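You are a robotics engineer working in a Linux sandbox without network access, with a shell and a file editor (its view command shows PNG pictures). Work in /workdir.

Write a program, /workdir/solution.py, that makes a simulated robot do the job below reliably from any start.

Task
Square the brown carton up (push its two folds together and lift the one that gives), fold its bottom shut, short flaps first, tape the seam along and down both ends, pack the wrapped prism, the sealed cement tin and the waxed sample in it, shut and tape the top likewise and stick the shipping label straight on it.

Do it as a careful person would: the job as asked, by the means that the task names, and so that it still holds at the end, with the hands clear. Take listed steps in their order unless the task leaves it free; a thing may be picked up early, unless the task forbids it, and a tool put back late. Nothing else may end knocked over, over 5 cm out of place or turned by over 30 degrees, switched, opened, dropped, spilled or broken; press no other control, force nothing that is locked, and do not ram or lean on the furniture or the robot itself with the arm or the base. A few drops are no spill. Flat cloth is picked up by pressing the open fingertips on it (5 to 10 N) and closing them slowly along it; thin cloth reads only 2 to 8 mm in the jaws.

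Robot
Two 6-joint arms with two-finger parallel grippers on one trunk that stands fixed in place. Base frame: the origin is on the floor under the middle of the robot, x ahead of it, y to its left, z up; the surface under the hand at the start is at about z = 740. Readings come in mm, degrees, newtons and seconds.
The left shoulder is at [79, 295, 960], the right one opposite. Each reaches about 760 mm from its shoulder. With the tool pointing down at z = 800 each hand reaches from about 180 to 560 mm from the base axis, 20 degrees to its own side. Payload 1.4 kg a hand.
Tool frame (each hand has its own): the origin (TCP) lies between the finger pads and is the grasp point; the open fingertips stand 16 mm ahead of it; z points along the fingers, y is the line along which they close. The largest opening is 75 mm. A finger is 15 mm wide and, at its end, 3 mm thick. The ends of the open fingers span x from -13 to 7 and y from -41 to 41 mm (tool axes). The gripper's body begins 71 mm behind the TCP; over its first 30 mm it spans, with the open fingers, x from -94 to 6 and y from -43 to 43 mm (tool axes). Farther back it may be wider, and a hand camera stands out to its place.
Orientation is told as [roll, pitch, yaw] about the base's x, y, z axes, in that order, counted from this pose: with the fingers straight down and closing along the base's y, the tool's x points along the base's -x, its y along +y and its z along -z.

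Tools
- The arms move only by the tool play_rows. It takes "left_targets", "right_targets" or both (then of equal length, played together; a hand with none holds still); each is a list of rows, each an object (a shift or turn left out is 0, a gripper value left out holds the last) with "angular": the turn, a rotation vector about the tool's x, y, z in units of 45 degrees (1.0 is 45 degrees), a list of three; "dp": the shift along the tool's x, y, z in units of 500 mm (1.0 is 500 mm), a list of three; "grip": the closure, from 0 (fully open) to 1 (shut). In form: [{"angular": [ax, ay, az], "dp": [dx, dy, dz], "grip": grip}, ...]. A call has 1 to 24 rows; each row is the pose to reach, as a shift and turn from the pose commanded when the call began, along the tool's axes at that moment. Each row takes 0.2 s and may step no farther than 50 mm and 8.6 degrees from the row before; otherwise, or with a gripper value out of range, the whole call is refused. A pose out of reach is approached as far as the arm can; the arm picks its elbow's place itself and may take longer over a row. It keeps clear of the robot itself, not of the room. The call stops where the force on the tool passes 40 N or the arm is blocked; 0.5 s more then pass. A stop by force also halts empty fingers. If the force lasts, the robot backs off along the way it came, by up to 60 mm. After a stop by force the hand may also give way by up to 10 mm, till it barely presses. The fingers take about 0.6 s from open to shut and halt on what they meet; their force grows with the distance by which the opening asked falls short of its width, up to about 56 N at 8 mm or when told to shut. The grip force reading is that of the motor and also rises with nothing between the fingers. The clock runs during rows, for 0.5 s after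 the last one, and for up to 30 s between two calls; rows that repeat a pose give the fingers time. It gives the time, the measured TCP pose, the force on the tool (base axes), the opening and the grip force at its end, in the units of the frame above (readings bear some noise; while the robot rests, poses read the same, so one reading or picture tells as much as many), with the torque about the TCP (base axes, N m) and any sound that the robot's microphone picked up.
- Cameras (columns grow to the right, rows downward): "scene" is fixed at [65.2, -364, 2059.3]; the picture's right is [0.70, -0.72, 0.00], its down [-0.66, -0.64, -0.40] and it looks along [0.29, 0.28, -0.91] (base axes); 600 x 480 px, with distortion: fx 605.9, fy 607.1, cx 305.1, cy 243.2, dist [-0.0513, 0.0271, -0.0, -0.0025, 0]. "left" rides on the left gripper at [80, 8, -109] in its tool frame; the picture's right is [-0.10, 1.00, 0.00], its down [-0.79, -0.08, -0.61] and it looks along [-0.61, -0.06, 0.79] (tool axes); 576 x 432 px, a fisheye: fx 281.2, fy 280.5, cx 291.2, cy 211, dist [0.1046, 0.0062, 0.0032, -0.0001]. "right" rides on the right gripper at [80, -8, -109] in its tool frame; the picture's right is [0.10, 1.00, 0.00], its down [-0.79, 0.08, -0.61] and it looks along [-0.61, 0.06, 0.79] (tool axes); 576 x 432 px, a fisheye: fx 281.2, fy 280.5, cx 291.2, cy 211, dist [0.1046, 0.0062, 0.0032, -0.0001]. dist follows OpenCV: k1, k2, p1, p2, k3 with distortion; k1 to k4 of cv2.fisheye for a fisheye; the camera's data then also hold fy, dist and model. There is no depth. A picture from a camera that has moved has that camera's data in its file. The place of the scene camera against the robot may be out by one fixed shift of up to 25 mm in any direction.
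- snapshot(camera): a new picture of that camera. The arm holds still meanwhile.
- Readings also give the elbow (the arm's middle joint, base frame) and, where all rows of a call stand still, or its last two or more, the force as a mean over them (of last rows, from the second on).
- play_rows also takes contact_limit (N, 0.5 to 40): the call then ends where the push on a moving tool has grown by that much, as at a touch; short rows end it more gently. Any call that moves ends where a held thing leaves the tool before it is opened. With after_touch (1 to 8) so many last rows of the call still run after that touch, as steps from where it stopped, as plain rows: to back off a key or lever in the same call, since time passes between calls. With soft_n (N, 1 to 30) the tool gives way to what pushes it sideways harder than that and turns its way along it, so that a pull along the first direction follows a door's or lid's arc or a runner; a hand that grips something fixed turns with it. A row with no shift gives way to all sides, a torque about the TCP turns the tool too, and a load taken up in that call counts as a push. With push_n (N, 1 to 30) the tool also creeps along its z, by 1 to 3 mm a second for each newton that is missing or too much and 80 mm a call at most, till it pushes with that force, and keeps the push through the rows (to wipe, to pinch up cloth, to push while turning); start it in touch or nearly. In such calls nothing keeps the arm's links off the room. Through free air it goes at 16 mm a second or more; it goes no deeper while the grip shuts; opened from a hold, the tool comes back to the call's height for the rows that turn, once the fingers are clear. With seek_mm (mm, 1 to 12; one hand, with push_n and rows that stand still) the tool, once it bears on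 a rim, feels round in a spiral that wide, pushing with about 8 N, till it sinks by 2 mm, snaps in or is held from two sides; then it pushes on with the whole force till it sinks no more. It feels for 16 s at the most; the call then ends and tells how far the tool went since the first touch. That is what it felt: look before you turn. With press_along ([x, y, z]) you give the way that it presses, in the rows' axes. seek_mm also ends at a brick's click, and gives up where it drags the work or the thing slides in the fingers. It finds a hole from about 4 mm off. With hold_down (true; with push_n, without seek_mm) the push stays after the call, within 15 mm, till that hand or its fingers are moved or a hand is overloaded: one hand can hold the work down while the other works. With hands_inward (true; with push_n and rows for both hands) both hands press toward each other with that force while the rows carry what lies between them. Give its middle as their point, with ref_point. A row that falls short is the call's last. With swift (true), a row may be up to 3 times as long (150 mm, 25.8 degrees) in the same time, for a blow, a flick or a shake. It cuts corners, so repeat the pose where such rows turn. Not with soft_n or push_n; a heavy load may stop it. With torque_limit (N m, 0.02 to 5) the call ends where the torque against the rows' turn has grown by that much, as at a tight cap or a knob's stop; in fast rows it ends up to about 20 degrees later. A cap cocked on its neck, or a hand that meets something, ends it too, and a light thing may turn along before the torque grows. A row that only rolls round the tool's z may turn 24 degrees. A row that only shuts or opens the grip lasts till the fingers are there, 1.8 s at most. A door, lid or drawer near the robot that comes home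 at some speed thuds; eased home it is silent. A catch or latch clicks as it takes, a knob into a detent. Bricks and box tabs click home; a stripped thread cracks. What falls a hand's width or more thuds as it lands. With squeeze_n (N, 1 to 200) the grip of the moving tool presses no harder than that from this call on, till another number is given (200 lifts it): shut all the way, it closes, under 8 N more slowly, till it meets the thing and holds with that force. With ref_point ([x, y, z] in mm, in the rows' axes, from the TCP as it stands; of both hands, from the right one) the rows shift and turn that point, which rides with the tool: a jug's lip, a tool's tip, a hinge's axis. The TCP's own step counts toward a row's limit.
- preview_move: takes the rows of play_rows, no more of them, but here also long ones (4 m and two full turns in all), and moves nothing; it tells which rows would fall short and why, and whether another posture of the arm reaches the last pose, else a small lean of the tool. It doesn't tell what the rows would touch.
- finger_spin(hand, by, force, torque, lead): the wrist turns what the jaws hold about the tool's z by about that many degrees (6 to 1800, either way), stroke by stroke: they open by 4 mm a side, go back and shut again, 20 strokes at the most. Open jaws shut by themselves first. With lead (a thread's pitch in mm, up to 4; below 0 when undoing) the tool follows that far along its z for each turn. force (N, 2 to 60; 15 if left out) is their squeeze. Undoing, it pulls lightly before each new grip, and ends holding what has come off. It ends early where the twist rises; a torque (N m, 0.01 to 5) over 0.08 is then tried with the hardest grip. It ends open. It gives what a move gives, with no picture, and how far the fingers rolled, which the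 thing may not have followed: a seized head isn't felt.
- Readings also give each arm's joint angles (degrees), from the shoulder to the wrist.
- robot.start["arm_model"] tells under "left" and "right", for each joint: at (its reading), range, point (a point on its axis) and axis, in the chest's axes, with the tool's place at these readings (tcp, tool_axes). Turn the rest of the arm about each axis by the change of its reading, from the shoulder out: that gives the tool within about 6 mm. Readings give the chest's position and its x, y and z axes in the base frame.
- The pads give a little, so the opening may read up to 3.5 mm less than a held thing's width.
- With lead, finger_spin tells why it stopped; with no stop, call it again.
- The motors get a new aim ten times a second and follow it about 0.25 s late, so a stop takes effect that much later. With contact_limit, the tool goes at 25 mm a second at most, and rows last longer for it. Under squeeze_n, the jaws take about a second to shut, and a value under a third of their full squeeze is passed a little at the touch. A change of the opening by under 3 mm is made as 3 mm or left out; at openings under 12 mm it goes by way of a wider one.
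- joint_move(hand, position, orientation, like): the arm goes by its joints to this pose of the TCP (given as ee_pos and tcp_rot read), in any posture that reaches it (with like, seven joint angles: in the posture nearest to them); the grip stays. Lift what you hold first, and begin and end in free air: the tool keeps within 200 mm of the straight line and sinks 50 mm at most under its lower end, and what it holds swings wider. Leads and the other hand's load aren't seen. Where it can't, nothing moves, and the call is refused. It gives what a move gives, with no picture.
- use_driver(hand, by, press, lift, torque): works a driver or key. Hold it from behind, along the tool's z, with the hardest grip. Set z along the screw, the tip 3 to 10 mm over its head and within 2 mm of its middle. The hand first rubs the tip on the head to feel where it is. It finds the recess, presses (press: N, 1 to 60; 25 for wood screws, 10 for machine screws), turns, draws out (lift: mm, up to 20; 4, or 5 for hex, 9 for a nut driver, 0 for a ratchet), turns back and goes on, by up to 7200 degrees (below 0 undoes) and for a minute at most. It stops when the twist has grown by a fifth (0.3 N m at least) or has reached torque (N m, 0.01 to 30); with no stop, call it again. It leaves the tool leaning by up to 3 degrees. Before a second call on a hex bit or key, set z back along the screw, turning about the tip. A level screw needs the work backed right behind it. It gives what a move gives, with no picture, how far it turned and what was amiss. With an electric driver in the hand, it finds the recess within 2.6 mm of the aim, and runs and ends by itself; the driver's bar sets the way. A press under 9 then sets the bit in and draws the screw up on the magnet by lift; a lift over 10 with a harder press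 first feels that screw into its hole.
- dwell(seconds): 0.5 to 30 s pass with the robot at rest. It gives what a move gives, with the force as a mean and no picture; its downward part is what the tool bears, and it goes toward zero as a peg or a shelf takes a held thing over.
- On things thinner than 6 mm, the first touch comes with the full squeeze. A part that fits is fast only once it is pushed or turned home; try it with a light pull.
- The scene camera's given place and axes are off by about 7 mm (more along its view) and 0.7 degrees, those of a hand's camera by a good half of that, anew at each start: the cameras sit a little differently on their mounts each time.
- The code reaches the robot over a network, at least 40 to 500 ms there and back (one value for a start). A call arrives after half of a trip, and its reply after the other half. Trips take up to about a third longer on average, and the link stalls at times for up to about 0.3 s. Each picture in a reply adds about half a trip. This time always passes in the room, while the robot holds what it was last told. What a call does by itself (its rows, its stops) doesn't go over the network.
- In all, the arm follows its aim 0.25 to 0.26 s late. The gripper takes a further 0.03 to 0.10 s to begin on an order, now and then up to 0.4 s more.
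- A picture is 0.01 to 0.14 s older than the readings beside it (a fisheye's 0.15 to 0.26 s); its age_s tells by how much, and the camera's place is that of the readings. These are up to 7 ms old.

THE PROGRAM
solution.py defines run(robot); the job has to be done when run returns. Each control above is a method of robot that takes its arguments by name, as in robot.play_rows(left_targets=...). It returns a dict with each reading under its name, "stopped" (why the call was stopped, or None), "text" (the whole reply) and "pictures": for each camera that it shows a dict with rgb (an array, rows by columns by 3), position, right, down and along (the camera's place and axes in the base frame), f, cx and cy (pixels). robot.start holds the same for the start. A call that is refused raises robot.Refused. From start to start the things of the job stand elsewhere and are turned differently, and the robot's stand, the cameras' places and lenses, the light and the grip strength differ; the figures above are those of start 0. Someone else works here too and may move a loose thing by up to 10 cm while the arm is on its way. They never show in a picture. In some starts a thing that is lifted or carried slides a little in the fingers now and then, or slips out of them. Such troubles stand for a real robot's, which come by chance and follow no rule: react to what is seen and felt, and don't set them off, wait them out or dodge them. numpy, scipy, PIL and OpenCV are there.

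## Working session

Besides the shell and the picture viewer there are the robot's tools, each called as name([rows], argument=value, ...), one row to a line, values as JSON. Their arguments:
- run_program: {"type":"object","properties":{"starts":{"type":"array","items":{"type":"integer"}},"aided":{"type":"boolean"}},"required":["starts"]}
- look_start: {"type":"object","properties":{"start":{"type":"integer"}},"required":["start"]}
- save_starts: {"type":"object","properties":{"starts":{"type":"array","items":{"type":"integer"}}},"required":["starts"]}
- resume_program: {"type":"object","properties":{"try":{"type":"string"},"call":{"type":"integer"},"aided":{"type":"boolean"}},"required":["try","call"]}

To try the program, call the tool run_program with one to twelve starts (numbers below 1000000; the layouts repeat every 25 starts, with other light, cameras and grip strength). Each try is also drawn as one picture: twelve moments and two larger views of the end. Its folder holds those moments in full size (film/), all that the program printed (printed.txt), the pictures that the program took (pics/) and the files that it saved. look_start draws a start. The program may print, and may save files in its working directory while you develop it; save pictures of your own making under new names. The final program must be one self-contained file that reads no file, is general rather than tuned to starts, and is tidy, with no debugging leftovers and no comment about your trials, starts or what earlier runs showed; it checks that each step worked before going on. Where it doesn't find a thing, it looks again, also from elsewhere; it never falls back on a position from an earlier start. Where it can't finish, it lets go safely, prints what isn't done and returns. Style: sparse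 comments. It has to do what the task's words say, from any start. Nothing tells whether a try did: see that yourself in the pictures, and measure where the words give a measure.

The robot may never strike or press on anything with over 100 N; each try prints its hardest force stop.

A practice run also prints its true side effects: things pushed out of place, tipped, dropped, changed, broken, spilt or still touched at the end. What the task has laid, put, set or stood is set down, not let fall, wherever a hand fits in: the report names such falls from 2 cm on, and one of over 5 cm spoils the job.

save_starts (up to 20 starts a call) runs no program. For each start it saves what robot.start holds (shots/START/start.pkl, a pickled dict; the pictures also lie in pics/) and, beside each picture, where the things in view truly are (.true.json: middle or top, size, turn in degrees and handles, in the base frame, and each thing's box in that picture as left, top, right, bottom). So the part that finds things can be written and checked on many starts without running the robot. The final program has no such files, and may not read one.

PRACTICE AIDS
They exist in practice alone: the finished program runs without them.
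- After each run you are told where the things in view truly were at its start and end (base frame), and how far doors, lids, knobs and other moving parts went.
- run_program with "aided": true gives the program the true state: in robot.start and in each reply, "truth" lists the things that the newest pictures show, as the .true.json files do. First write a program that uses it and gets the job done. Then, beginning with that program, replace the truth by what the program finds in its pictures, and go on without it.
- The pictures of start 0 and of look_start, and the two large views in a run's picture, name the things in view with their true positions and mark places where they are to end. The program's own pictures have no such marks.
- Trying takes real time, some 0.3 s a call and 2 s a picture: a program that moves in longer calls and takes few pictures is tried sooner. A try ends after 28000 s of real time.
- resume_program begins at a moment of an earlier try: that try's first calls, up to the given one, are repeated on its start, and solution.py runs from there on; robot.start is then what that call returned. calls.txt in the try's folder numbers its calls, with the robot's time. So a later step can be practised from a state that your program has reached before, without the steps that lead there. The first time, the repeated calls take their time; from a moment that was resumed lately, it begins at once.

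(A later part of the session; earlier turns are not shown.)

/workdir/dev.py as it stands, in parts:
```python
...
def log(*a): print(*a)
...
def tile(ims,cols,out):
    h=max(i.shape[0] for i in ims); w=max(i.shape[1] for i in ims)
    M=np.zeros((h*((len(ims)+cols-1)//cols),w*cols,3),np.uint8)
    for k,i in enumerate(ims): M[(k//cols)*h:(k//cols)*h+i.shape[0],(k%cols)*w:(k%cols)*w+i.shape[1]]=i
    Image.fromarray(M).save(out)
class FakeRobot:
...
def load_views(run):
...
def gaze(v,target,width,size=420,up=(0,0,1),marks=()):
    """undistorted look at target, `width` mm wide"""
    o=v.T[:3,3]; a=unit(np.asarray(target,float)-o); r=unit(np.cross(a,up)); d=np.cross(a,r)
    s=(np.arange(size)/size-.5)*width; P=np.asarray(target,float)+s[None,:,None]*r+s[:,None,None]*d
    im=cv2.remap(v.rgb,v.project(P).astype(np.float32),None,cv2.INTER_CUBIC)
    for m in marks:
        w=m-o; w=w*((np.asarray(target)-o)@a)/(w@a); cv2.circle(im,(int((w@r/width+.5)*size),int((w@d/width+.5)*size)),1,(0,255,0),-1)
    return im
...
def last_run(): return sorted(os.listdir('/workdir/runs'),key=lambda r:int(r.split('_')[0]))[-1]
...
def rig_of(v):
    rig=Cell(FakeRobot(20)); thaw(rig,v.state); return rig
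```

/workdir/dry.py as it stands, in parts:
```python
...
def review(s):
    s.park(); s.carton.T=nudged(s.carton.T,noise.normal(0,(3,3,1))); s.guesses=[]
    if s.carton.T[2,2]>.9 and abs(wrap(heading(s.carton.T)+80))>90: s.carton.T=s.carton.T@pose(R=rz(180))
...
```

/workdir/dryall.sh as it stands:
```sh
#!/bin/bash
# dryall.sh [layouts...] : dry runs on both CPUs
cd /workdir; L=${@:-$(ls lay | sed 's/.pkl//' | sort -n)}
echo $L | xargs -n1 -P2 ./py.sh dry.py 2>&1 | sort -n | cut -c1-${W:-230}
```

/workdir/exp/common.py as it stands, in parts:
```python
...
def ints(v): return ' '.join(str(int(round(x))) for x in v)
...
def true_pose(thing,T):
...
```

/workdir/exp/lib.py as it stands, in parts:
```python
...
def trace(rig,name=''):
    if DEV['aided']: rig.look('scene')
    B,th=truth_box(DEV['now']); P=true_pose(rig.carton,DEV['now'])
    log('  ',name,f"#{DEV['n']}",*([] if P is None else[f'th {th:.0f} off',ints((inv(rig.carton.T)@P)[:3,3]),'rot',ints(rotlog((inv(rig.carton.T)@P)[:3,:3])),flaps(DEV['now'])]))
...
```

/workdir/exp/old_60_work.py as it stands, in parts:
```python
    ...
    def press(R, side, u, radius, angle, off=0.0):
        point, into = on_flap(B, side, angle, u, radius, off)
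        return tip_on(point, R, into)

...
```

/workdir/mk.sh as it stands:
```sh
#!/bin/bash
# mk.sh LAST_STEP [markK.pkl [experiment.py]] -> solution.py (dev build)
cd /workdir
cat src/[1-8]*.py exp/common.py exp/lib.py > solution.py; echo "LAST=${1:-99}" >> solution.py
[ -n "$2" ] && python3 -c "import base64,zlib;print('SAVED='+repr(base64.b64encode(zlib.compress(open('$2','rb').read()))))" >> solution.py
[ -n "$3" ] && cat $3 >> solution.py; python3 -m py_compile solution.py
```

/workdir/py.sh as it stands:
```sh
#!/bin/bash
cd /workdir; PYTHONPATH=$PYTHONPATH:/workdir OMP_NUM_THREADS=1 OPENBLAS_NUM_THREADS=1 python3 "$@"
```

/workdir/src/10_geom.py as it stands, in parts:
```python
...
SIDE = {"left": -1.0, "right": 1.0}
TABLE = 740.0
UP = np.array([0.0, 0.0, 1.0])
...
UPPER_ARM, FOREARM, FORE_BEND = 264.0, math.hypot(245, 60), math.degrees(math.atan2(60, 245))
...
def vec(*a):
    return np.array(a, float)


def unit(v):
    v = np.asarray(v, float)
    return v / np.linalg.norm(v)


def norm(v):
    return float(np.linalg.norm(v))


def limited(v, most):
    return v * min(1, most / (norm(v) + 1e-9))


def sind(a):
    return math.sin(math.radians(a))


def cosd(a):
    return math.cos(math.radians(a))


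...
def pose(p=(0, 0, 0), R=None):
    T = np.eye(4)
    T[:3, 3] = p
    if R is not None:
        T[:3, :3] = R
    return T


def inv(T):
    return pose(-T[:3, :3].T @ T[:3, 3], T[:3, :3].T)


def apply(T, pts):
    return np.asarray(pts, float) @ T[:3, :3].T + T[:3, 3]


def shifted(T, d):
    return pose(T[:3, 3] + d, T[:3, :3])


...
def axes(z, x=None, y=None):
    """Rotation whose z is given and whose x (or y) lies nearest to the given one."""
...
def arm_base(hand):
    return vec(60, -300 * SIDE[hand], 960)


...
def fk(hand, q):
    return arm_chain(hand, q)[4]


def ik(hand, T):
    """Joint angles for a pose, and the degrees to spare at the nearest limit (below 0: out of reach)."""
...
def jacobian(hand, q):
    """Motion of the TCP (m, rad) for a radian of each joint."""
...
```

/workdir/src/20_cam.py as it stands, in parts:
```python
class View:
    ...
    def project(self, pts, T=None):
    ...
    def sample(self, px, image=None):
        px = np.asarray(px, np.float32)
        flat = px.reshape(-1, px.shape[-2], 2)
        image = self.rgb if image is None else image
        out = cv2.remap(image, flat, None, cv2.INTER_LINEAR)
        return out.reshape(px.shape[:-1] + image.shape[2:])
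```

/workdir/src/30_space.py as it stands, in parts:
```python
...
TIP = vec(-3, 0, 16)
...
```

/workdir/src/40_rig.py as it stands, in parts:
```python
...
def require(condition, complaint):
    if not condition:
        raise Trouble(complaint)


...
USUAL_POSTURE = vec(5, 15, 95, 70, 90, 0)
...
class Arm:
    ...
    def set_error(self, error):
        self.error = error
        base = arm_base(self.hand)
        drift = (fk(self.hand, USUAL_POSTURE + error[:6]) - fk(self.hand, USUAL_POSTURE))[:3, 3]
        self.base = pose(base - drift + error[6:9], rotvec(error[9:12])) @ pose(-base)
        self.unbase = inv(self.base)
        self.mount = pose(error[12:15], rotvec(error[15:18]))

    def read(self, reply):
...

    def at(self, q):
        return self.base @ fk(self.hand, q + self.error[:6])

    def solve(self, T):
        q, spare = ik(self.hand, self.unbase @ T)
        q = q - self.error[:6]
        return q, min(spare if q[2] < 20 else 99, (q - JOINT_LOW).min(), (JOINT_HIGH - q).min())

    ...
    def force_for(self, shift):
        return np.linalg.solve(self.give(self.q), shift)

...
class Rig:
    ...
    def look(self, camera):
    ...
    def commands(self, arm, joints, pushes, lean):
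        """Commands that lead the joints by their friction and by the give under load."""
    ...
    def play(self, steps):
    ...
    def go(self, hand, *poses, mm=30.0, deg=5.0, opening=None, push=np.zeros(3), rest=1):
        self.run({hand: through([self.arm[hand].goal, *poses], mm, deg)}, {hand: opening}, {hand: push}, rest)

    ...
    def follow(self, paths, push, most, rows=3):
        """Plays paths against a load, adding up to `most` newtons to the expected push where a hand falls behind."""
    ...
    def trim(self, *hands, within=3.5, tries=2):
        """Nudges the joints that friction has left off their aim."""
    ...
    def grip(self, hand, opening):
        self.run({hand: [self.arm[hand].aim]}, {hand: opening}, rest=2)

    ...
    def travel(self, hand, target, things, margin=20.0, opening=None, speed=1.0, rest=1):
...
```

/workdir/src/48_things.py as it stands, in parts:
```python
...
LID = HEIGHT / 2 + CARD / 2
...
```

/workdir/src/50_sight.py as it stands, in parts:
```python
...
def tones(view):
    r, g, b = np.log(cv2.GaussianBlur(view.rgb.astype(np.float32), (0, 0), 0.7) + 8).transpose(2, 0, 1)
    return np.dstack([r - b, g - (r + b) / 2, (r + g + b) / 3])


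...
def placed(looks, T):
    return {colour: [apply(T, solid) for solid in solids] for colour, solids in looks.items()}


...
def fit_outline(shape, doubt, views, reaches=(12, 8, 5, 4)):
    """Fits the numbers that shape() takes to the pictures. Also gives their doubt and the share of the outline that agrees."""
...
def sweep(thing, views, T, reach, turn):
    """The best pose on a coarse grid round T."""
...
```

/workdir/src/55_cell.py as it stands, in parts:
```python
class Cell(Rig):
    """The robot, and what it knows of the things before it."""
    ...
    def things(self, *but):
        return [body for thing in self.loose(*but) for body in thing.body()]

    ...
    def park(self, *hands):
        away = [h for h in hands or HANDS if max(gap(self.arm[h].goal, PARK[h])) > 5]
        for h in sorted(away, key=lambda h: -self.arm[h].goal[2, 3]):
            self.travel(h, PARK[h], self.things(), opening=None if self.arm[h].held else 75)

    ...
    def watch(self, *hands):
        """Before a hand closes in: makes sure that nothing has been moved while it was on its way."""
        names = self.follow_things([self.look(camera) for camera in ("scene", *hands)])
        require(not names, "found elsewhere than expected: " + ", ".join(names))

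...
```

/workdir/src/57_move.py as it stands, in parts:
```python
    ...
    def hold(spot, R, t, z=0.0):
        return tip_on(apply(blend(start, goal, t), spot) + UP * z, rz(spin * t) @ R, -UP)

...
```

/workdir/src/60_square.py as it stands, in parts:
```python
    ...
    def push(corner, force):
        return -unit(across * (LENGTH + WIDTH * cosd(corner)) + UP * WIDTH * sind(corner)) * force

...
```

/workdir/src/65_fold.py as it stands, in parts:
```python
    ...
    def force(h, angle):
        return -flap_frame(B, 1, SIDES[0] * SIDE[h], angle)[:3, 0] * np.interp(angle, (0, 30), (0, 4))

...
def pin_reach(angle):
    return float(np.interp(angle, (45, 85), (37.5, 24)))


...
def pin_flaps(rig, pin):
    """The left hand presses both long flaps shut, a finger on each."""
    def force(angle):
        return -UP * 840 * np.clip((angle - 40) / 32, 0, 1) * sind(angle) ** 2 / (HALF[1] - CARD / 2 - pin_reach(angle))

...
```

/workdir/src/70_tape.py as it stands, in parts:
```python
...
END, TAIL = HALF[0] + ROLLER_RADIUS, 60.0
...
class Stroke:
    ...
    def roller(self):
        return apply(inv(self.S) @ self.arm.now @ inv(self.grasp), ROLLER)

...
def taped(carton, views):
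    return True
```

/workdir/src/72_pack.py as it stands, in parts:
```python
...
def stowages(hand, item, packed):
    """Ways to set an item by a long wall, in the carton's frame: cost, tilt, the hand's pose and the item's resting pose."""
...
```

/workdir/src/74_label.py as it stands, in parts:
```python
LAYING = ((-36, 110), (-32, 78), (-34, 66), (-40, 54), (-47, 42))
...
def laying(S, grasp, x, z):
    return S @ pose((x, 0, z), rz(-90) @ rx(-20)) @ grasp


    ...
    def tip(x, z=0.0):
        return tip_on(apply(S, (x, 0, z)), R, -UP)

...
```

```bash
cd /workdir; cat > exp/q2.py <<'E'
def main(rig):
    h='left'; arm=rig.arm[h]; M=apply(rig.carton.T,(90,0,0)); d=unit((M-arm_base(h))*(1,1,0))
    for tilt,z in ((0,170),(30,130),(-25,290)):
        R=axes(d*sind(tilt)-UP*cosd(tilt),x=-d)
        P=[pose(arm_base(h)*(1,1,0)+d*r+UP*(TABLE+z),R) for r in range(200,750)]; Q=np.array([arm.solve(T)[0] for T in P])
        for q3 in (85,70,62,55,49,43,37,31,25,19):
            q=Q[np.abs(Q[:,2]-q3).argmin()]
            if q[3]>86: continue
            rig.travel(h,q,rig.things(),rest=3); rig.look(h)
E
./mk.sh 99 runs/103_start20/mark2.pkl exp/q2.py; cat src/52_calib.py | sed -n 1,100p
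```

```text
# Points on the outer and inner edges of the open fingers as the left camera sees them; the right one is its mirror.
FINGER_OUTLINE = [
    (-1, [(7, -41.2, 10.2), (7, -43.7, -4.7), (7, -47.1, -16.7), (7, -51.2, -26.6), (7, -55.0, -35.6), (7, -58.8, -44.9)]),
    (1, [(1.5, -37.5, 11.8), (-5.3, -37.5, 7.2), (-11, -37.5, 1), (-16, -37.5, -5.4), (-20.7, -37.5, -12.5), (-25.6, -37.5, -19.6)]),
    (1, [(7, 40.7, 7.6), (7, 43.4, -7.4), (7, 47.2, -18.8), (7, 50.9, -27.6), (7, 54.2, -35.6), (7, 57.0, -42.4)]),
    (-1, [(-6.9, 37.5, 23.3), (-14.2, 37.5, 17.3), (-20.7, 37.5, 10), (-26, 37.5, 1.9), (-30.7, 37.5, -6.6), (-35.2, 37.5, -15.3)])]
ARM_DOUBT = vec(1.2, 1.2, 1.2, 3, 3, 3, 4, 4, 4, 0.6, 0.6, 0.6, 3, 3, 5, 0.4, 0.4, 0.4)
SCENE_DOUBT = vec(14, 14, 20, 0.7, 0.7, 0.7)


def finger_edges(view, hand, mount, reach):
    """Model points, found pixels and normals on the outlines of the open fingers."""
    light = np.log(cv2.GaussianBlur(view.rgb.max(2).astype(np.float32), (0, 0), 0.8) + 40)
    steps = np.arange(-reach - 1, reach + 1.01, 0.25)
    found = []
    for side, points in FINGER_OUTLINE:
        points = np.array(points) * vec(1, -SIDE[hand], 1)
        px = view.project(points, mount)
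        t = np.gradient(px, axis=0)
        n = np.column_stack([-t[:, 1], t[:, 0]]) / np.linalg.norm(t, axis=1)[:, None]
        n *= np.sign(n[:, :1]) * side * -SIDE[hand]
        line = view.sample(px[:, None] + n[:, None] * steps[None, :, None], light)
        rise = line[:, 8:] - line[:, :-8]
        good = rise.max(1) > 0.12
        found.append((points[good], (px + n * steps[rise.argmax(1) + 4][:, None])[good], n[good]))
    return [np.vstack(part) for part in zip(*found)]


def adjust(rig, views, flat, flat_doubt=(30, 30, 5)):
    """Fits the errors of both arms and of the scene camera, and the flat carton's place, to pictures of it."""
    doubt, guess = np.r_[ARM_DOUBT, ARM_DOUBT, SCENE_DOUBT, flat_doubt], flat.T

    def settle(x):
        x = x * doubt
        rig.arm["left"].set_error(x[:18])
        rig.arm["right"].set_error(x[18:36])
        rig.scene_error = pose(x[36:39], rotvec(x[39:42]))
        for view in views:
            rig.aim_view(view)
        flat.T = nudged(guess, x[42:])

    def misfit(x):
        settle(x)
        parts = [((v.project(apply(flat.T, p)) - px) * n).sum(1) for v, p, px, n in outlines]
        parts += [((v.project(p, v.mount @ rig.arm[v.camera].mount) - px) * n).sum(1) for v, p, px, n in fingers]
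        return np.concatenate(parts)

    x = np.zeros(len(doubt))
    for reach in (60, 40, 25, 14, 8, 4, 3):
        settle(x)
        outlines = []
        for view, _, weights, found, normals, _ in traced(placed(flat.looks, flat.T), views, reach):
            px = view.project(found)
            t = view.project(found + np.cross(normals, found - view.T[:3, 3]) / 500) - px
            outlines.append((view, weights @ np.vstack(flat.looks["card"]), px, t[:, ::-1] * (-1, 1) / np.linalg.norm(t, axis=1)[:, None]))
        fingers = [(v, *finger_edges(v, v.camera, v.mount @ rig.arm[v.camera].mount, min(reach, 14))) for v in views if v.fisheye]
        x = robust_fit(misfit, x, max(0.8, reach / 4), 1 / max(3, reach / 2))[0]
    return float(np.median(np.abs(misfit(x))))


def survey_postures(rig, hand, target, things, count=6):
    """Unlike postures from which the hand's camera sees the target."""
    arm, found = rig.arm[hand], []
    things = things + TRUNK + [rig.other(hand).bulk()]
    for tried in range(30000):
        q = rig.rng.uniform((-35, -20, 70, -45, 50, -100), (65, 60, 140, 80, 130, 100))
        T = fk(hand, q)
        sight = target - apply(T, CAMERA_AT[hand])
        if (T[:3, :3].T @ unit(sight) @ unit((-0.45, 0, 0.9)) > cosd(16) and 200 < norm(sight) < 330 + tried / 80
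                and sight[2] < -170 and room(arm.balls(q), things) > 35 and rig.unfolded(hand, q)):
            found.append(q)
        if len(found) == 40:
            break
    chosen = [arm.aim]
    while len(chosen) <= min(count, len(found)):
        chosen.append(max(found, key=lambda q: min(norm((q - c) * vec(2, 1.5, 1, 1, 1, 0.5)) for c in chosen)))
    for k in range(1, len(chosen)):
        chosen[k:] = sorted(chosen[k:], key=lambda q: reach_of(q - chosen[k - 1]))
    return chosen[1:]


def viewing_posture(rig, hand, target, eye, things, slack=60.0):
    """A free posture with the hand's camera near `eye` and the target in the clear part of its picture."""
    arm, options = rig.arm[hand], []
    things = list(things) + TRUNK + [TABLE_TOP, rig.other(hand).bulk()]
    sight = axes((-0.35, 0.04 * SIDE[hand], 0.93), x=(1, 0, 0)).T
    for k in range(400):
        off = rig.rng.normal(0, slack * k / 400, 3)
        R = axes(np.asarray(target) - eye - off, x=(-1, 0, -1)) @ rz(rig.rng.uniform(-130, 130)) @ sight
        q, spare = arm.solve(place(eye + off, R, CAMERA_AT[hand]))
        if spare > 4:
            options.append((norm(off) + 0.04 * reach_of(q - arm.aim) + max(0, 65 - q[2]), k, q))
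    for _, _, q in sorted(options):
        if rig.unfolded(hand, q) and room(arm.balls(q), things) > 20:
            return q
    return None
```

resume_program(try="103_start20", call=39, aided=true)

```text
start 20: the program ran to its end; ended at 104 s after 36 calls; force stops 0; side effects: none; picture: runs/106_start20/film.png
truly, at the start (base frame, mm): brown carton middle [463.0, -23.0, 742.0], turned -74.0 degrees; wrapped prism middle [385.0, 274.0, 760.0], turned -79.0 degrees; brown carton inside top [420.0, -35.0, 818.0], turned -74.0 degrees; sealed cement tin middle [476.0, 202.0, 760.0], turned -155.0 degrees; waxed sample middle [526.0, 292.0, 760.0], turned -165.0 degrees; shipping label middle [624.0, 200.0, 815.0], turned -95.0 degrees; brown carton left bottom flap middle [371.0, -13.0, 748.0], turned to 0.0 degrees (shut 90.0, open 0.0); brown carton front bottom flap middle [377.0, -48.0, 742.0], turned to 0.0 degrees (shut 90.0, open 0.0); brown carton left wall middle [453.0, 11.0, 748.0], turned to 2.0 degrees (shut 90.0, open 0.0); brown carton back bottom flap middle [419.0, -191.0, 751.0], turned to 0.0 degrees (shut 90.0, open 0.0); brown carton back wall middle [505.0, -167.0, 751.0], turned to 178.0 degrees (shut 90.0, open 0.0); brown carton left top flap middle [534.0, 35.0, 748.0], turned to 0.0 degrees (shut 90.0, open 0.0); brown carton front top flap middle [548.0, 2.0, 742.0], turned to 0.0 degrees (shut 90.0, open 0.0); label feeder middle [650.0, 198.0, 777.0], turned -95.0 degrees; brown carton back top flap middle [590.0, -142.0, 751.0], turned to 0.0 degrees (shut 90.0, open 0.0)
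truly, at the end (base frame, mm): wrapped prism middle [385.0, 274.0, 760.0], turned -79.0 degrees; brown carton inside top [420.0, -35.0, 818.0], turned -74.0 degrees; sealed cement tin middle [476.0, 202.0, 760.0], turned -155.0 degrees; waxed sample middle [526.0, 292.0, 760.0], turned -165.0 degrees; shipping label middle [624.0, 200.0, 815.0], turned -95.0 degrees; brown carton back wall middle [505.0, -167.0, 751.0], turned to 178.0 degrees (shut 90.0, open 0.0); brown carton back bottom flap middle [419.0, -191.0, 751.0], turned to 0.0 degrees (shut 90.0, open 0.0); brown carton back top flap middle [590.0, -142.0, 751.0], turned to 0.0 degrees (shut 90.0, open 0.0); brown carton right bottom flap middle [433.0, -224.0, 744.0], turned to -0.0 degrees (shut 90.0, open 0.0); brown carton left wall middle [453.0, 11.0, 748.0], turned to 2.0 degrees (shut 90.0, open 0.0); brown carton front bottom flap middle [377.0, -48.0, 742.0], turned to 0.0 degrees (shut 90.0, open 0.0); brown carton front top flap middle [548.0, 2.0, 742.0], turned to 0.0 degrees (shut 90.0, open 0.0); brown carton left bottom flap middle [371.0, -13.0, 748.0], turned to 0.0 degrees (shut 90.0, open 0.0); brown carton left top flap middle [534.0, 35.0, 748.0], turned to 0.0 degrees (shut 90.0, open 0.0); label feeder middle [650.0, 198.0, 777.0], turned -95.0 degrees; red tape gun middle [709.0, -426.0, 769.0], turned 6.0 degrees
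truly, parts that move: brown carton left bottom flap turns from 90 (shut) to 0 (open) degrees: 0 at the start, 0 to 0 on the way, 0 at the end; brown carton front bottom flap turns from 90 (shut) to 0 (open) degrees: 0 at the start, 0 to 0 on the way, 0 at the end; brown carton left wall turns from 90 (shut) to 0 (open) degrees: 2 at the start, 2 to 2 on the way, 2 at the end; brown carton back bottom flap turns from 90 (shut) to 0 (open) degrees: 0 at the start, 0 to 0 on the way, 0 at the end; brown carton back wall turns from 90 (shut) to 0 (open) degrees: 178 at the start, 178 to 178 on the way, 178 at the end; brown carton left top flap turns from 90 (shut) to 0 (open) degrees: 0 at the start, 0 to 0 on the way, 0 at the end; brown carton front top flap turns from 90 (shut) to 0 (open) degrees: 0 at the start, 0 to 0 on the way, 0 at the end; brown carton back top flap turns from 90 (shut) to 0 (open) degrees: 0 at the start, 0 to 0 on the way, 0 at the end
```

```bash
cd /workdir && cat > exp/fade.py <<'E'
exec(open('/workdir/dev.py').read())
run=last_run(); V=load_views(run); rig=rig_of(V[0]); arm=rig.arm['left']; print(arm.error); c=rig.carton
drift=(fk('left', USUAL_POSTURE + arm.error[:6]) - fk('left', USUAL_POSTURE))[:3, 3]; print('drift',drift); D=[]
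for v in V:
    q=v.joints['left']; T=sweep(c,[v],c.T,50,0)[1]
    for k in range(2):
        x,dt,a=fit_outline(lambda x:placed(c.looks,shifted(T,x)),vec(20,20,20),[v]); T=shifted(T,x)
    e=(c.T-T)[:3,3]; dq=np.degrees(np.linalg.solve(jacobian('left',q),np.r_[-drift/1000,0,0,0]))
    print(ints(q),'err',e,f'{a:.2f}','dq',dq[:4],'frac %.2f'%(e@drift/(drift@drift))); D.append((q,e))
pickle.dump((D,arm.error),open('exp/fade.pkl','wb'))
E
./py.sh exp/fade.py
```

```text
[ 0.3 -0.1  0.5  5.4 -1.7 -2.2  0.7  2.   0.7  0.1  0.1  0.1  2.3  0.3 -3.3 -0.7  0.4  0.1]
drift [-24.6  -2.6   4.2]
47 27 86 62 92 5 err [-2.1 -3.8  0.7] 0.87 dq [-2.8  3.5 -4.2  0.6] frac 0.10
47 37 71 67 92 5 err [ 0.9 -2.4  1.9] 0.79 dq [-2.6  3.9 -5.4  1.4] frac -0.01
46 41 63 69 92 5 err [ 1.7 -2.9  1.3] 0.87 dq [-2.5  4.3 -6.3  1.9] frac -0.04
46 45 57 72 92 4 err [ 1.4 -2.4  1.4] 0.93 dq [-2.4  4.7 -7.2  2.5] frac -0.03
46 49 50 75 92 4 err [ 0.2 -2.4  0.9] 0.97 dq [-2.3  5.4 -8.6  3.2] frac 0.01
46 52 45 78 92 4 err [-3.2 -1.9  0.2] 0.97 dq [ -2.3   6.2 -10.3   4.1] frac 0.13
46 55 39 80 92 4 err [-6.7 -1.5 -0.5] 0.97 dq [ -2.3   7.4 -12.9   5.4] frac 0.27
46 58 33 81 92 3 err [-10.1  -2.9  -0.5] 0.96 dq [ -2.2   9.2 -16.6   7.3] frac 0.40
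47 35 85 24 93 4 err [-2.6 -2.  -2.2] 0.96 dq [-2.5  3.6 -4.8  1.1] frac 0.10
46 44 70 30 93 4 err [-0.8  0.9  0.1] 0.97 dq [-2.3  4.  -6.   1.9] frac 0.03
46 48 63 33 93 4 err [-0.1  2.2  0.1] 0.97 dq [-2.2  4.5 -7.   2.4] frac -0.01
46 52 56 36 93 4 err [-0.5  2.5  0.1] 0.96 dq [-2.1  5.  -8.1  3. ] frac 0.01
46 55 49 39 93 4 err [-3.7  2.4 -0.2] 0.95 dq [-2.1  5.7 -9.6  3.9] frac 0.13
46 59 43 42 93 3 err [-7.4  3.2 -0.5] 0.95 dq [ -2.1   6.8 -11.9   5. ] frac 0.27
45 61 38 45 92 3 err [-10.9   3.1  -0.9] 0.95 dq [ -2.    8.  -14.3   6.3] frac 0.41
45 64 33 47 92 3 err [-15.2   2.8  -1.2] 0.96 dq [ -2.    9.9 -18.2   8.3] frac 0.57
45 67 26 50 92 3 err [-18.3   1.3  -1.3] 0.97 dq [ -2.   14.4 -27.4  13. ] frac 0.70
45 69 22 52 92 3 err [-21.7   1.7  -1.7] 0.95 dq [ -2.   20.3 -39.7  19.3] frac 0.83
```

```bash
cd /workdir && python3 - <<'E'
p='src/40_rig.py'; s=open(p).read()
s=s.replace('''        drift = (fk(self.hand, USUAL_POSTURE + error[:6]) - fk(self.hand, USUAL_POSTURE))[:3, 3]
        self.base = pose(base - drift + error[6:9]''','''        self.drift = (fk(self.hand, USUAL_POSTURE + error[:6]) - fk(self.hand, USUAL_POSTURE))[:3, 3]
        self.base = pose(base - self.drift + error[6:9]''')
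a=s.index("    def at(self, q):"); b=s.index("        return q, min(spare if")
s=s[:a]+'''    def stray(self, q):
        """The readings allow for the drift that the joint offsets cause, but less and less as the arm stretches out."""
        half = max(0, q[2] - FORE_BEND) / 2
        yaw, lean = SIDE[self.hand] * q[0], q[1] + half
        outward = (self.drift[0] * cosd(yaw) + self.drift[1] * sind(yaw)) * sind(lean) + self.drift[2] * cosd(lean)
        return max(0, 1 - 38.7 * sind(half) / (abs(outward) + 1e-6))

    def at(self, q):
        return shifted(self.base @ fk(self.hand, q + self.error[:6]), self.drift * self.stray(q))

    def solve(self, T):
        stray = 0.0
        for _ in range(4):
            q, spare = ik(self.hand, self.unbase @ shifted(T, -self.drift * stray))
            q, before = q - self.error[:6], stray
            stray = self.stray(q)
            if abs(stray - before) < 0.03:
                break
'''+s[b:]
open(p,'w').write(s)
E
cat > /tmp/t1.py <<'E'
exec(open('/workdir/dev.py').read())
V=load_views('105_start20'); ims=[]
print([(v.n,v.camera[0]) for v in V if v.n>425 and v.camera!='scene'])
for v in V:
    if v.n in (227,431,437,442,460,462,513,515):
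        c=rig_of(v).carton
        ims.append(cv2.resize(v.rgb,(400,300)) if v.fisheye else cv2.resize(gaze(v,true_pose(c,v.truth)[:3,3],400,400,up=(1,0,0))[50:350],(400,300)))
tile(ims,4,'v/a.png')
E
./py.sh /tmp/t1.py
```

```text
[(430, 'l'), (438, 'r'), (461, 'l'), (462, 'r'), (465, 'r'), (475, 'r'), (479, 'l'), (480, 'r'), (486, 'l'), (487, 'r'), (491, 'l'), (492, 'r'), (497, 'l'), (498, 'r'), (504, 'r'), (510, 'l'), (512, 'r'), (515, 'l')]
```

View /workdir/v/a.png

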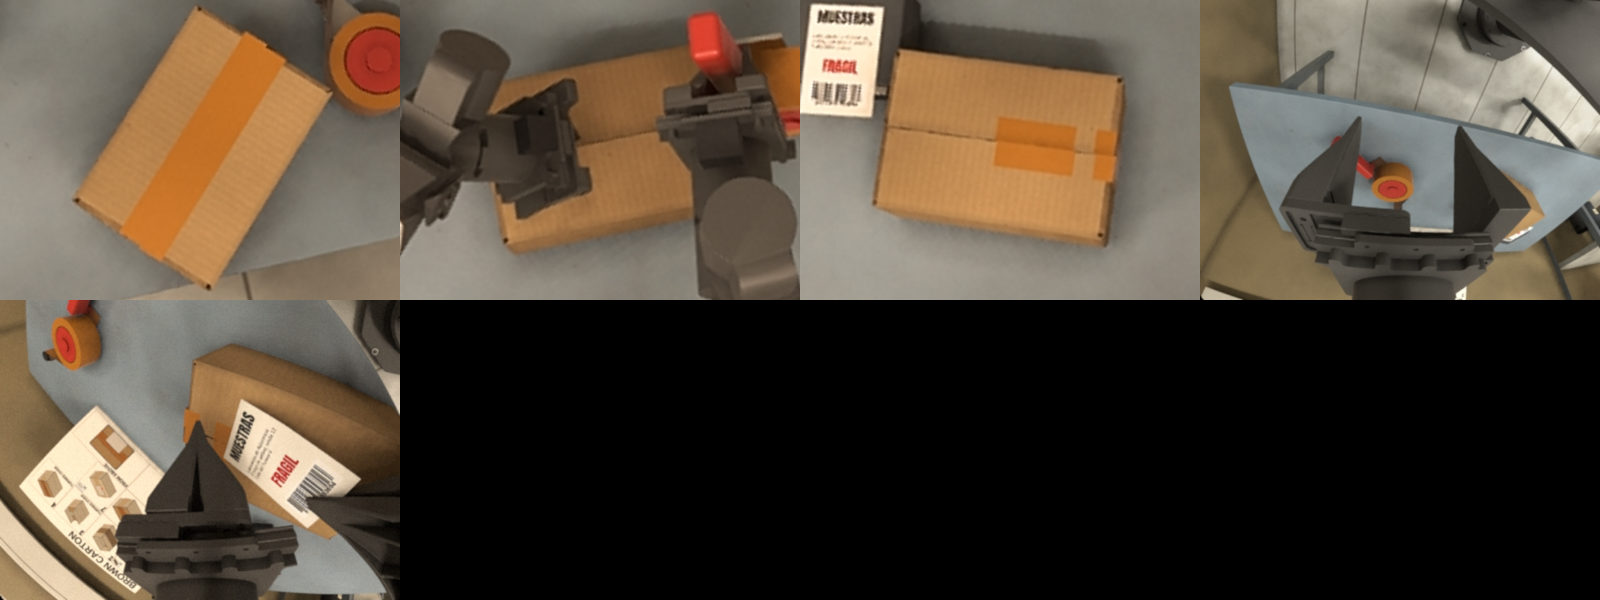

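```bash
cd /workdir && cat > ed.py <<'E'
class F:
    def __init__(s,n):
        import glob; s.p=glob.glob(f'/workdir/src/{n}_*.py')[0] if isinstance(n,int) else n; s.s=open(s.p).read()
    def r(s,a,b):
        assert a in s.s,(s.p,a[:70]); s.s=s.s.replace(a,b); open(s.p,'w').write(s.s); return s
    def span(s,a,b,new):
        i=s.s.index(a); j=s.s.index(b,i+1) if b else len(s.s); s.s=s.s[:i]+new+s.s[j:]; open(s.p,'w').write(s.s); return s
E
python3 - <<'E'
from ed import F
F(40).span("    def follow(","    def trim(",'''    def follow(self, paths, push, most, rows=3, opening=None):
        """Plays paths against a load, adding up to `most` newtons to the expected push where a hand falls behind."""
        extra = {h: np.zeros(3) for h in paths}
        for k in range(0, max(map(len, paths.values())), rows):
            self.run({h: path[k:k + rows] for h, path in paths.items()}, {h: opening and opening[k:k + rows] for h in paths},
                     {h: [force + extra[h] for force in push[h][k:k + rows]] for h in paths}, rest=0)
            for h in paths:
                extra[h] = limited(extra[h] + 0.7 * self.arm[h].force_for((self.arm[h].goal - self.arm[h].now)[:3, 3]), most)
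            if opening: log("   follow", ints((self.arm[h].now - self.arm[h].goal)[:3, 3] @ self.carton.T[:3, :3]), extra[h] @ self.carton.T[:3, :3])  # dev

''')
F(65).span('''    angles = [*np.arange(40, 91, 4.0), 90, 90]''',None,'''    angles = [*np.linspace(40, 90, 14), 90, 90]
    rig.follow({"left": [pin(a) for a in angles]}, {"left": [force(a) for a in angles[:-1]] + [force(90) - UP * 4]}, 4, 2,
               [2 * pin_reach(a) for a in angles])
    _, aside, above = (rig.arm["left"].now - pin(90))[:3, 3] @ rig.carton.T[:3, :3]
    trace(rig, f"pin {aside:.0f} {above:.0f}")  # dev
    require(abs(aside) < 15 and -25 < above < 4, "the long flaps are not pressed shut")
''')
f=F(70)
f.r('''    trace(rig, f"pin {ints(apply(inv(B) @ rig.arm['left'].now, TIP))}")  # dev
''','')
f.r('''    rig.travel("left", pin(40, 25), rig.things(), opening=75)
    rig.watch("left")
    rig.trim("left")
    pin_flaps(rig, pin)
''','''    pin_flaps(rig, pin)
''')
F(65).r('''    rig.go("left", pin(40), mm=8)
    angles = [*np.linspace(40, 90, 14), 90, 90]
    rig.follow({"left": [pin(a) for a in angles]}, {"left": [force(a) for a in angles[:-1]] + [force(90) - UP * 4]}, 4, 2,
               [2 * pin_reach(a) for a in angles])
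''','''    first = rig.carton.upper[2] - 5
    rig.travel("left", pin(first, 25), rig.things(), opening=2 * pin_reach(first))
    rig.watch("left")
    rig.trim("left")
    rig.go("left", pin(first), mm=8)
    angles = [*np.linspace(40, 90, 14), 90, 90]
    rig.follow({"left": [pin(max(a, first)) for a in angles]}, {"left": [force(a) for a in angles[:-1]] + [force(90) - UP * 4]}, 4, 2,
               [2 * pin_reach(max(a, first)) for a in angles])
''')
f.r('''        return self.rig.heard.count("rip") - rips
''','''        require(norm(self.roller()[::2] - self.step[:2]) < 30, "the tape gun has been held up")
        return self.rig.heard.count("rip") - rips
''')
f.r('''(-END, 2, 92, 3, 1), (-END + 6, 13, 91, 1, 0), (-98, 13, 90, 0.5, 0), mm=5)
    stroke.go((-92, 12, 90, 0.5, -4), (-85, 12, 89, 0.5, -7), (-42, 12, 83, 0.5, -7))
''','''(-END, 2, 92, 3, 1), (-END + 3, 18, 91, 0.5, 0), (-98, 19, 90, 0.5, 0), mm=5)
    require(rips > 1, "the tape has not taken on the first end")
    stroke.go((-95, 12, 90, 0.5, 0), (-92, 12, 90, 0.5, -4), (-85, 12, 89, 0.5, -7), (-42, 12, 83, 0.5, -7))
''')
f.r('''require(rips and more, "the tape has not taken on an end of the carton")''','''require(more > 1, "the tape has not taken on the second end")''')
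f.span("def taped(",None,'''def taped(carton, views):
    """Whether the seam shows tape, which is warmer in colour than the card beside it, wherever it is in view."""
    view = views[0]
    px = view.project(apply(carton.T, [[(x, y, LID) for y in (0, -8, 8, -62, -55, 55, 62)] for x in range(-100, 101, 5)]))
    warmth = view.sample(px, tones(view)[..., 0])[view.sample(px, view.clear).min(1) > 0.9]
    log("   seam", ints(10 * (warmth[::3, :3].max(1) - np.median(warmth[::3, 3:], 1))))  # dev
    return (warmth[:, :3].max(1) - np.median(warmth[:, 3:], 1) < 0.15).sum() < 3
''')
F(74).span('''    rig.go(other, tip(42, 20))''',None,'''    press(42)
    arm.hold(None)
    rig.grip(hand, 10)
    rig.go(hand, laying(S, grasp, -80, 42), mm=5)
    rig.go(hand, laying(S, grasp, -150, 100))
    rig.park(hand)
    for x in (14, -14, -42):
        rig.go(other, tip(x + 28), tip(x + 28, 35), mm=12)
        press(x)
        rig.look(other)  # dev
    rig.go(other, tip(-42), tip(-42, 50))
    rig.review()
''').r('''    rig.travel(hand, laying(S, grasp, *LAYING[0])''','''    def press(x):
        rig.go(other, tip(x, 30))
        rig.go(other, tip(x), mm=6)
        rig.run({other: [tip(x)] * 2}, push={other: [-UP * 4, -UP * 7]}, rest=3)

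    rig.travel(hand, laying(S, grasp, *LAYING[0])''').r("((85, 0, 50), (42, 0, 0), (0, 0, 0))","((85, 0, 50), (42, 0, 0), (-42, 0, 0))").r("(LAYING[0], LAYING[-1], (-150, 100))]","(LAYING[0], LAYING[-1])]")
F(80).r('''    rig.play([{h: (*rig.commands(arm, [arm.q], [np.zeros(3)], arm.lean * 0)[0], None) for h, arm in rig.arm.items()}])
''','''    rig.run({h: [arm.q] for h, arm in rig.arm.items()})
''')
F(48).r("(0, 8, 15) if self.period else (-40, 20)","(-8, 0, 8, 15) if self.period else (-40, -20, 0, 10, 20)")
E
cat > /tmp/t1.py <<'E'
exec(open('/workdir/dev.py').read())
rig=Cell(FakeRobot(20))
P,A,B=rig.items
def show(h,it,packed):
    f=stowages(h,it,packed)
    print(it.name[:6],*[f"{c:.0f}: t{t} {ints(r[:2,3])} |" for c,t,T,r in f[:16]]); return f
for h in ['left']:
    P.packed=show(h,P,())[5][3]
    A.packed=show(h,A,(P,))[1][3]
    b=show(h,B,(P,A))
E
./py.sh /tmp/t1.py
```

```text
wrappe 3: t-8 -14 48 | 4: t-8 20 48 | 2: t-8 -22 -48 | 2: t-8 13 -48 | 3: t0 -6 48 | 3: t0 6 48 | 3: t0 -6 -48 | 3: t0 6 -48 | 2: t8 6 48 | 2: t8 -5 48 | 2: t8 10 -48 | 2: t8 1 -48 | 16: t15 21 48 | 0: t15 -11 48 | 0: t15 16 -48 | 0: t15 -22 -48 |
sealed 7: t-40 -61 -14 | 1: t-40 65 -16 | 1: t-20 -46 -21 | 0: t-20 45 -22 | 9: t0 -12 -24 | 11: t0 12 -22 | 6: t10 21 -25 | 7: t10 -20 -24 | 3: t20 48 -17 | 5: t20 -54 -24 |
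waxed  11: t-40 -65 -21 | 349: t-40 27 -23 | 2: t-20 -43 -19 | 31: t-20 -3 -9 | 0: t0 -3 -21 | 0: t0 1 -26 | 3: t10 4 -25 | 1: t10 -5 -22 | 32: t20 13 -35 | 7: t20 -32 -28 |
```

```bash
cd /workdir && ./dryall.sh
```

```text
                                                       ^^^^^^^^^^
                                                       ^^^^^^^^^^
                                                       ^^^^^^^^^^
                                                       ^^^^^^^^^^
                                                       ^^^^^^^^^^
                                                       ^^^^^^^^^^
                                                       ^^^^^^^^^^
                                                       ^^^^^^^^^^
                                                       ^^^^^^^^^^
                                                       ^^^^^^^^^^
                                                       ^^^^^^^^^^
                                                       ^^^^^^^^^^
                                                       ^^^^^^^^^^
                                                       ^^^^^^^^^^
                                                       ^^^^^^^^^^
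                                                       ^^^^^^^^^^
                                                       ^^^^^^^^^^
                                                       ^^^^^^^^^^
                                                       ^^^^^^^^^^
                                                       ^^^^^^^^^^
                                                       ^^^^^^^^^^
                                                    ~~~~~~~^^^^^^^^^
                                                    ~~~~~~~^^^^^^^^^
                                                    ~~~~~~~^^^^^^^^^
                                                    ~~~~~~~^^^^^^^^^
                                                    ~~~~~~~^^^^^^^^^
                                                    ~~~~~~~^^^^^^^^^
                                                    ~~~~~~~^^^^^^^^^
                                                    ~~~~~~~^^^^^^^^^
                                                    ~~~~~~~^^^^^^^^^
                                                    ~~~~~~~^^^^^^^^^
                                                    ~~~~~~~^^^^^^^^^
                                                    ~~~~~~~^^^^^^^^^
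                                                    ~~~~~~~^^^^^^^^^
                                                    ~~~~~~~^^^^^^^^^
                                                    ~~~~~~~^^^^^^^^^
                                                    ~~~~~~~^^^^^^^^^
                                                    ~~~~~~~^^^^^^^^^
                                                    ~~~~~~~^^^^^^^^^
                                                    ~~~~~~~^^^^^^^^^
                                                    ~~~~~~~^^^^^^^^^
                                                    ~~~~~~~^^^^^^^^^
    for h,a in rig.arm.items(): a.q=a.aim=a.command=a.solve(PARK[h])[0]
    for h,a in rig.arm.items(): a.q=a.aim=a.command=a.solve(PARK[h])[0]
    for h,a in rig.arm.items(): a.q=a.aim=a.command=a.solve(PARK[h])[0]
    for h,a in rig.arm.items(): a.q=a.aim=a.command=a.solve(PARK[h])[0]
    for h,a in rig.arm.items(): a.q=a.aim=a.command=a.solve(PARK[h])[0]
    for h,a in rig.arm.items(): a.q=a.aim=a.command=a.solve(PARK[h])[0]
    for h,a in rig.arm.items(): a.q=a.aim=a.command=a.solve(PARK[h])[0]
    for h,a in rig.arm.items(): a.q=a.aim=a.command=a.solve(PARK[h])[0]
    for h,a in rig.arm.items(): a.q=a.aim=a.command=a.solve(PARK[h])[0]
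    for h,a in rig.arm.items(): a.q=a.aim=a.command=a.solve(PARK[h])[0]
    for h,a in rig.arm.items(): a.q=a.aim=a.command=a.solve(PARK[h])[0]
    for h,a in rig.arm.items(): a.q=a.aim=a.command=a.solve(PARK[h])[0]
    for h,a in rig.arm.items(): a.q=a.aim=a.command=a.solve(PARK[h])[0]
    for h,a in rig.arm.items(): a.q=a.aim=a.command=a.solve(PARK[h])[0]
    for h,a in rig.arm.items(): a.q=a.aim=a.command=a.solve(PARK[h])[0]
    for h,a in rig.arm.items(): a.q=a.aim=a.command=a.solve(PARK[h])[0]
    for h,a in rig.arm.items(): a.q=a.aim=a.command=a.solve(PARK[h])[0]
    for h,a in rig.arm.items(): a.q=a.aim=a.command=a.solve(PARK[h])[0]
    for h,a in rig.arm.items(): a.q=a.aim=a.command=a.solve(PARK[h])[0]
    for h,a in rig.arm.items(): a.q=a.aim=a.command=a.solve(PARK[h])[0]
    for h,a in rig.arm.items(): a.q=a.aim=a.command=a.solve(PARK[h])[0]
    q, spare = ik(self.hand, self.unbase @ shifted(T, -self.drift * stray))
    q, spare = ik(self.hand, self.unbase @ shifted(T, -self.drift * stray))
    q, spare = ik(self.hand, self.unbase @ shifted(T, -self.drift * stray))
    q, spare = ik(self.hand, self.unbase @ shifted(T, -self.drift * stray))
    q, spare = ik(self.hand, self.unbase @ shifted(T, -self.drift * stray))
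    q, spare = ik(self.hand, self.unbase @ shifted(T, -self.drift * stray))
    q, spare = ik(self.hand, self.unbase @ shifted(T, -self.drift * stray))
    q, spare = ik(self.hand, self.unbase @ shifted(T, -self.drift * stray))
    q, spare = ik(self.hand, self.unbase @ shifted(T, -self.drift * stray))
    q, spare = ik(self.hand, self.unbase @ shifted(T, -self.drift * stray))
    q, spare = ik(self.hand, self.unbase @ shifted(T, -self.drift * stray))
    q, spare = ik(self.hand, self.unbase @ shifted(T, -self.drift * stray))
    q, spare = ik(self.hand, self.unbase @ shifted(T, -self.drift * stray))
    q, spare = ik(self.hand, self.unbase @ shifted(T, -self.drift * stray))
    q, spare = ik(self.hand, self.unbase @ shifted(T, -self.drift * stray))
    q, spare = ik(self.hand, self.unbase @ shifted(T, -self.drift * stray))
    q, spare = ik(self.hand, self.unbase @ shifted(T, -self.drift * stray))
    q, spare = ik(self.hand, self.unbase @ shifted(T, -self.drift * stray))
    q, spare = ik(self.hand, self.unbase @ shifted(T, -self.drift * stray))
    q, spare = ik(self.hand, self.unbase @ shifted(T, -self.drift * stray))
    q, spare = ik(self.hand, self.unbase @ shifted(T, -self.drift * stray))
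  File "/workdir/dry.py", line 29, in <module>
  File "/workdir/dry.py", line 29, in <module>
  File "/workdir/dry.py", line 29, in <module>
  File "/workdir/dry.py", line 29, in <module>
  File "/workdir/dry.py", line 29, in <module>
  File "/workdir/dry.py", line 29, in <module>
  File "/workdir/dry.py", line 29, in <module>
  File "/workdir/dry.py", line 29, in <module>
  File "/workdir/dry.py", line 29, in <module>
  File "/workdir/dry.py", line 29, in <module>
  File "/workdir/dry.py", line 29, in <module>
  File "/workdir/dry.py", line 29, in <module>
  File "/workdir/dry.py", line 29, in <module>
  File "/workdir/dry.py", line 29, in <module>
  File "/workdir/dry.py", line 29, in <module>
  File "/workdir/dry.py", line 29, in <module>
  File "/workdir/dry.py", line 29, in <module>
  File "/workdir/dry.py", line 29, in <module>
  File "/workdir/dry.py", line 29, in <module>
  File "/workdir/dry.py", line 29, in <module>
  File "/workdir/dry.py", line 29, in <module>
  File "/workdir/src/40_rig.py", line 88, in solve
  File "/workdir/src/40_rig.py", line 88, in solve
  File "/workdir/src/40_rig.py", line 88, in solve
  File "/workdir/src/40_rig.py", line 88, in solve
  File "/workdir/src/40_rig.py", line 88, in solve
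  File "/workdir/src/40_rig.py", line 88, in solve
  File "/workdir/src/40_rig.py", line 88, in solve
  File "/workdir/src/40_rig.py", line 88, in solve
  File "/workdir/src/40_rig.py", line 88, in solve
  File "/workdir/src/40_rig.py", line 88, in solve
  File "/workdir/src/40_rig.py", line 88, in solve
  File "/workdir/src/40_rig.py", line 88, in solve
  File "/workdir/src/40_rig.py", line 88, in solve
  File "/workdir/src/40_rig.py", line 88, in solve
  File "/workdir/src/40_rig.py", line 88, in solve
  File "/workdir/src/40_rig.py", line 88, in solve
  File "/workdir/src/40_rig.py", line 88, in solve
  File "/workdir/src/40_rig.py", line 88, in solve
  File "/workdir/src/40_rig.py", line 88, in solve
  File "/workdir/src/40_rig.py", line 88, in solve
  File "/workdir/src/40_rig.py", line 88, in solve
AttributeError: 'Arm' object has no attribute 'drift'
AttributeError: 'Arm' object has no attribute 'drift'
AttributeError: 'Arm' object has no attribute 'drift'
AttributeError: 'Arm' object has no attribute 'drift'
AttributeError: 'Arm' object has no attribute 'drift'
AttributeError: 'Arm' object has no attribute 'drift'
AttributeError: 'Arm' object has no attribute 'drift'
AttributeError: 'Arm' object has no attribute 'drift'
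AttributeError: 'Arm' object has no attribute 'drift'
AttributeError: 'Arm' object has no attribute 'drift'
AttributeError: 'Arm' object has no attribute 'drift'
AttributeError: 'Arm' object has no attribute 'drift'
AttributeError: 'Arm' object has no attribute 'drift'
AttributeError: 'Arm' object has no attribute 'drift'
AttributeError: 'Arm' object has no attribute 'drift'
AttributeError: 'Arm' object has no attribute 'drift'
AttributeError: 'Arm' object has no attribute 'drift'
AttributeError: 'Arm' object has no attribute 'drift'
AttributeError: 'Arm' object has no attribute 'drift'
AttributeError: 'Arm' object has no attribute 'drift'
AttributeError: 'Arm' object has no attribute 'drift'
Traceback (most recent call last):
Traceback (most recent call last):
Traceback (most recent call last):
Traceback (most recent call last):
Traceback (most recent call last):
Traceback (most recent call last):
Traceback (most recent call last):
Traceback (most recent call last):
Traceback (most recent call last):
Traceback (most recent call last):
Traceback (most recent call last):
Traceback (most recent call last):
Traceback (most recent call last):
Traceback (most recent call last):
Traceback (most recent call last):
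Traceback (most recent call last):
Traceback (most recent call last):
Traceback (most recent call last):
Traceback (most recent call last):
Traceback (most recent call last):
Traceback (most recent call last):
```

```bash
cd /workdir && python3 - <<'E'
from ed import F
F('exp/common.py').r("vars(rig).update(d); return extra","""fresh=rig.items; vars(rig).update(d)
    for a in rig.arm.values(): a.set_error(a.error)
    for a,b in zip(rig.items,fresh): a.tilts=b.tilts
    return extra""")
E
cat > dryall.sh <<'E'
#!/bin/bash
# dryall.sh [layouts...] : dry runs on both CPUs
cd /workdir; L=${@:-$(ls lay | sed 's/.pkl//' | sort -n)}
echo $L | xargs -n1 -P2 sh -c './py.sh dry.py -v $0 > /tmp/dry_$0.txt 2>&1; tail -1 /tmp/dry_$0.txt' | sort -n | uniq | cut -c1-${W:-230}
E
./dryall.sh
```

```text
0 S S (392 -76 -74)39 (408 -56 -82)2 (442 -128 -30)23 G (380 -27 -104)5 S (391 -34 -103)2 (531 -145 -65)11 FAIL 14 no place for the carton is in reach ['stick_label', 'take_label', 'position'] 43s 748s
1 FAIL 2 no place for the carton is in reach ['square', 'position'] 4s 0s
2 S (423 -76 -82)5 (420 -56 -82)2 (442 -128 -30)23 (380 -36 -96)11 (393 11 -91)2 (490 -198 -66)10 G (492 -196 -65)11 48s 790s
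3 S (405 -40 -87)95 (433 -28 -82)2 (442 -128 -30)23 G (393 -27 -98)8 (398 19 -99)2 (544 -114 -71)13 FAIL 14 no place for the carton is in reach ['stick_label', 'take_label', 'position'] 47s 734s
4 S S (472 -96 -90)0 (426 -20 -82)2 (466 -100 -25)22 G (416 9 -93)5 (447 -37 -107)2 (490 -198 -66)10 FAIL 14 no place for the carton is in reach ['stick_label', 'take_label', 'position'] 42s 757s
5 S S (423 -96 -82)10 (415 -56 -90)5 (430 -184 -30)38 G S S FAIL 7 no way to pack the wrapped prism ['pack'] 34s 472s
8 S S S (459 -96 -98)17 (489 -58 -97)5 (475 -100 -28)32 G S S S S S S FAIL 7 no way to pack the wrapped prism ['pack'] 43s 587s
9 S (392 -124 -82)1 (402 -112 -82)3 (442 -128 -30)23 G S (393 1 -96)3 (404 -6 -95)3 (495 -173 -51)9 !go/stick_label-4 !go/stick_label-41 (465 -141 -67)59 48s 840s
10 S S (441 -68 -82)2 (402 -28 -82)2 (448 -109 -25)24 G (411 20 -96)4 (404 2 -82)2 (495 -178 -58)10 (497 -177 -57)7 43s 816s
11 FAIL 2 no place for the carton is in reach ['square', 'position'] 4s 0s
12 S S (351 -76 -95)1 (330 0 -90)2 (412 -165 -30)27 G (357 -27 -104)5 (381 -15 -88)2 (441 -254 -66)12 (480 -262 -58)4 57s 858s
13 S (459 -40 -98)1 !go_both/fold_short-5 (433 -28 -98)2 (442 -128 -30)23 G (411 20 -96)4 (422 14 -95)2 (513 -117 -81)19 (452 -65 -37)36 51s 811s
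14 S S (441 -124 -92)5 (438 -9 -82)2 (442 -128 -30)23 G (411 20 -96)8 FAIL 9 no way to pack the waxed sample ['pack'] 39s 502s
16 (418 -20 -82)0 (420 -9 -82)2 (442 -128 -30)23 G (411 20 -96)5 S S (422 14 -95)2 (525 -117 -79)16 (434 -65 -45)33 61s 820s
18 S S S (405 -96 -90)0 (384 -20 -106)2 (412 -156 -30)22 G (405 1 -96)10 S S (416 -6 -95)2 (459 -201 -79)13 (465 -177 -43)6 51s 899s
19 S (446 -40 -98)4 (420 -28 -98)2 (442 -128 -30)23 G (411 1 -96)4 (398 19 -99)2 (526 -114 -79)15 !go/stick_label-10 (528 -112 -78)20 43s 795s
20 (441 -48 -82)8 (433 -28 -82)2 (466 -100 -25)25 G (416 1 -93)10 S (427 -6 -93)4 (477 -145 -57)34 (483 -93 -37)22 47s 797s
21 S (369 -152 -82)75 (408 -112 -82)8 (430 -128 -25)23 G S (375 20 -88)4 (386 14 -87)5 (459 -201 -57)15 FAIL 14 no place for the carton is in reach ['stick_label', 'take_label', 'position'] 51s 737s
22 S (405 -40 -90)8 (433 -28 -82)2 (453 -100 -28)22 G (398 -8 -90)4 (409 -14 -90)2 (531 -89 -75)21 !go/stick_label-40 (477 -93 -83)37 47s 794s
23 S (428 -76 -82)4 (433 -28 -82)2 (442 -128 -30)23 G (411 20 -96)4 (422 13 -82)2 (490 -198 -66)10 (467 -94 -39)20 53s 826s
24 S (374 -76 -74)4 FAIL 3 no place for the carton is in reach ['fold_short', 'position'] 24s 88s
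```

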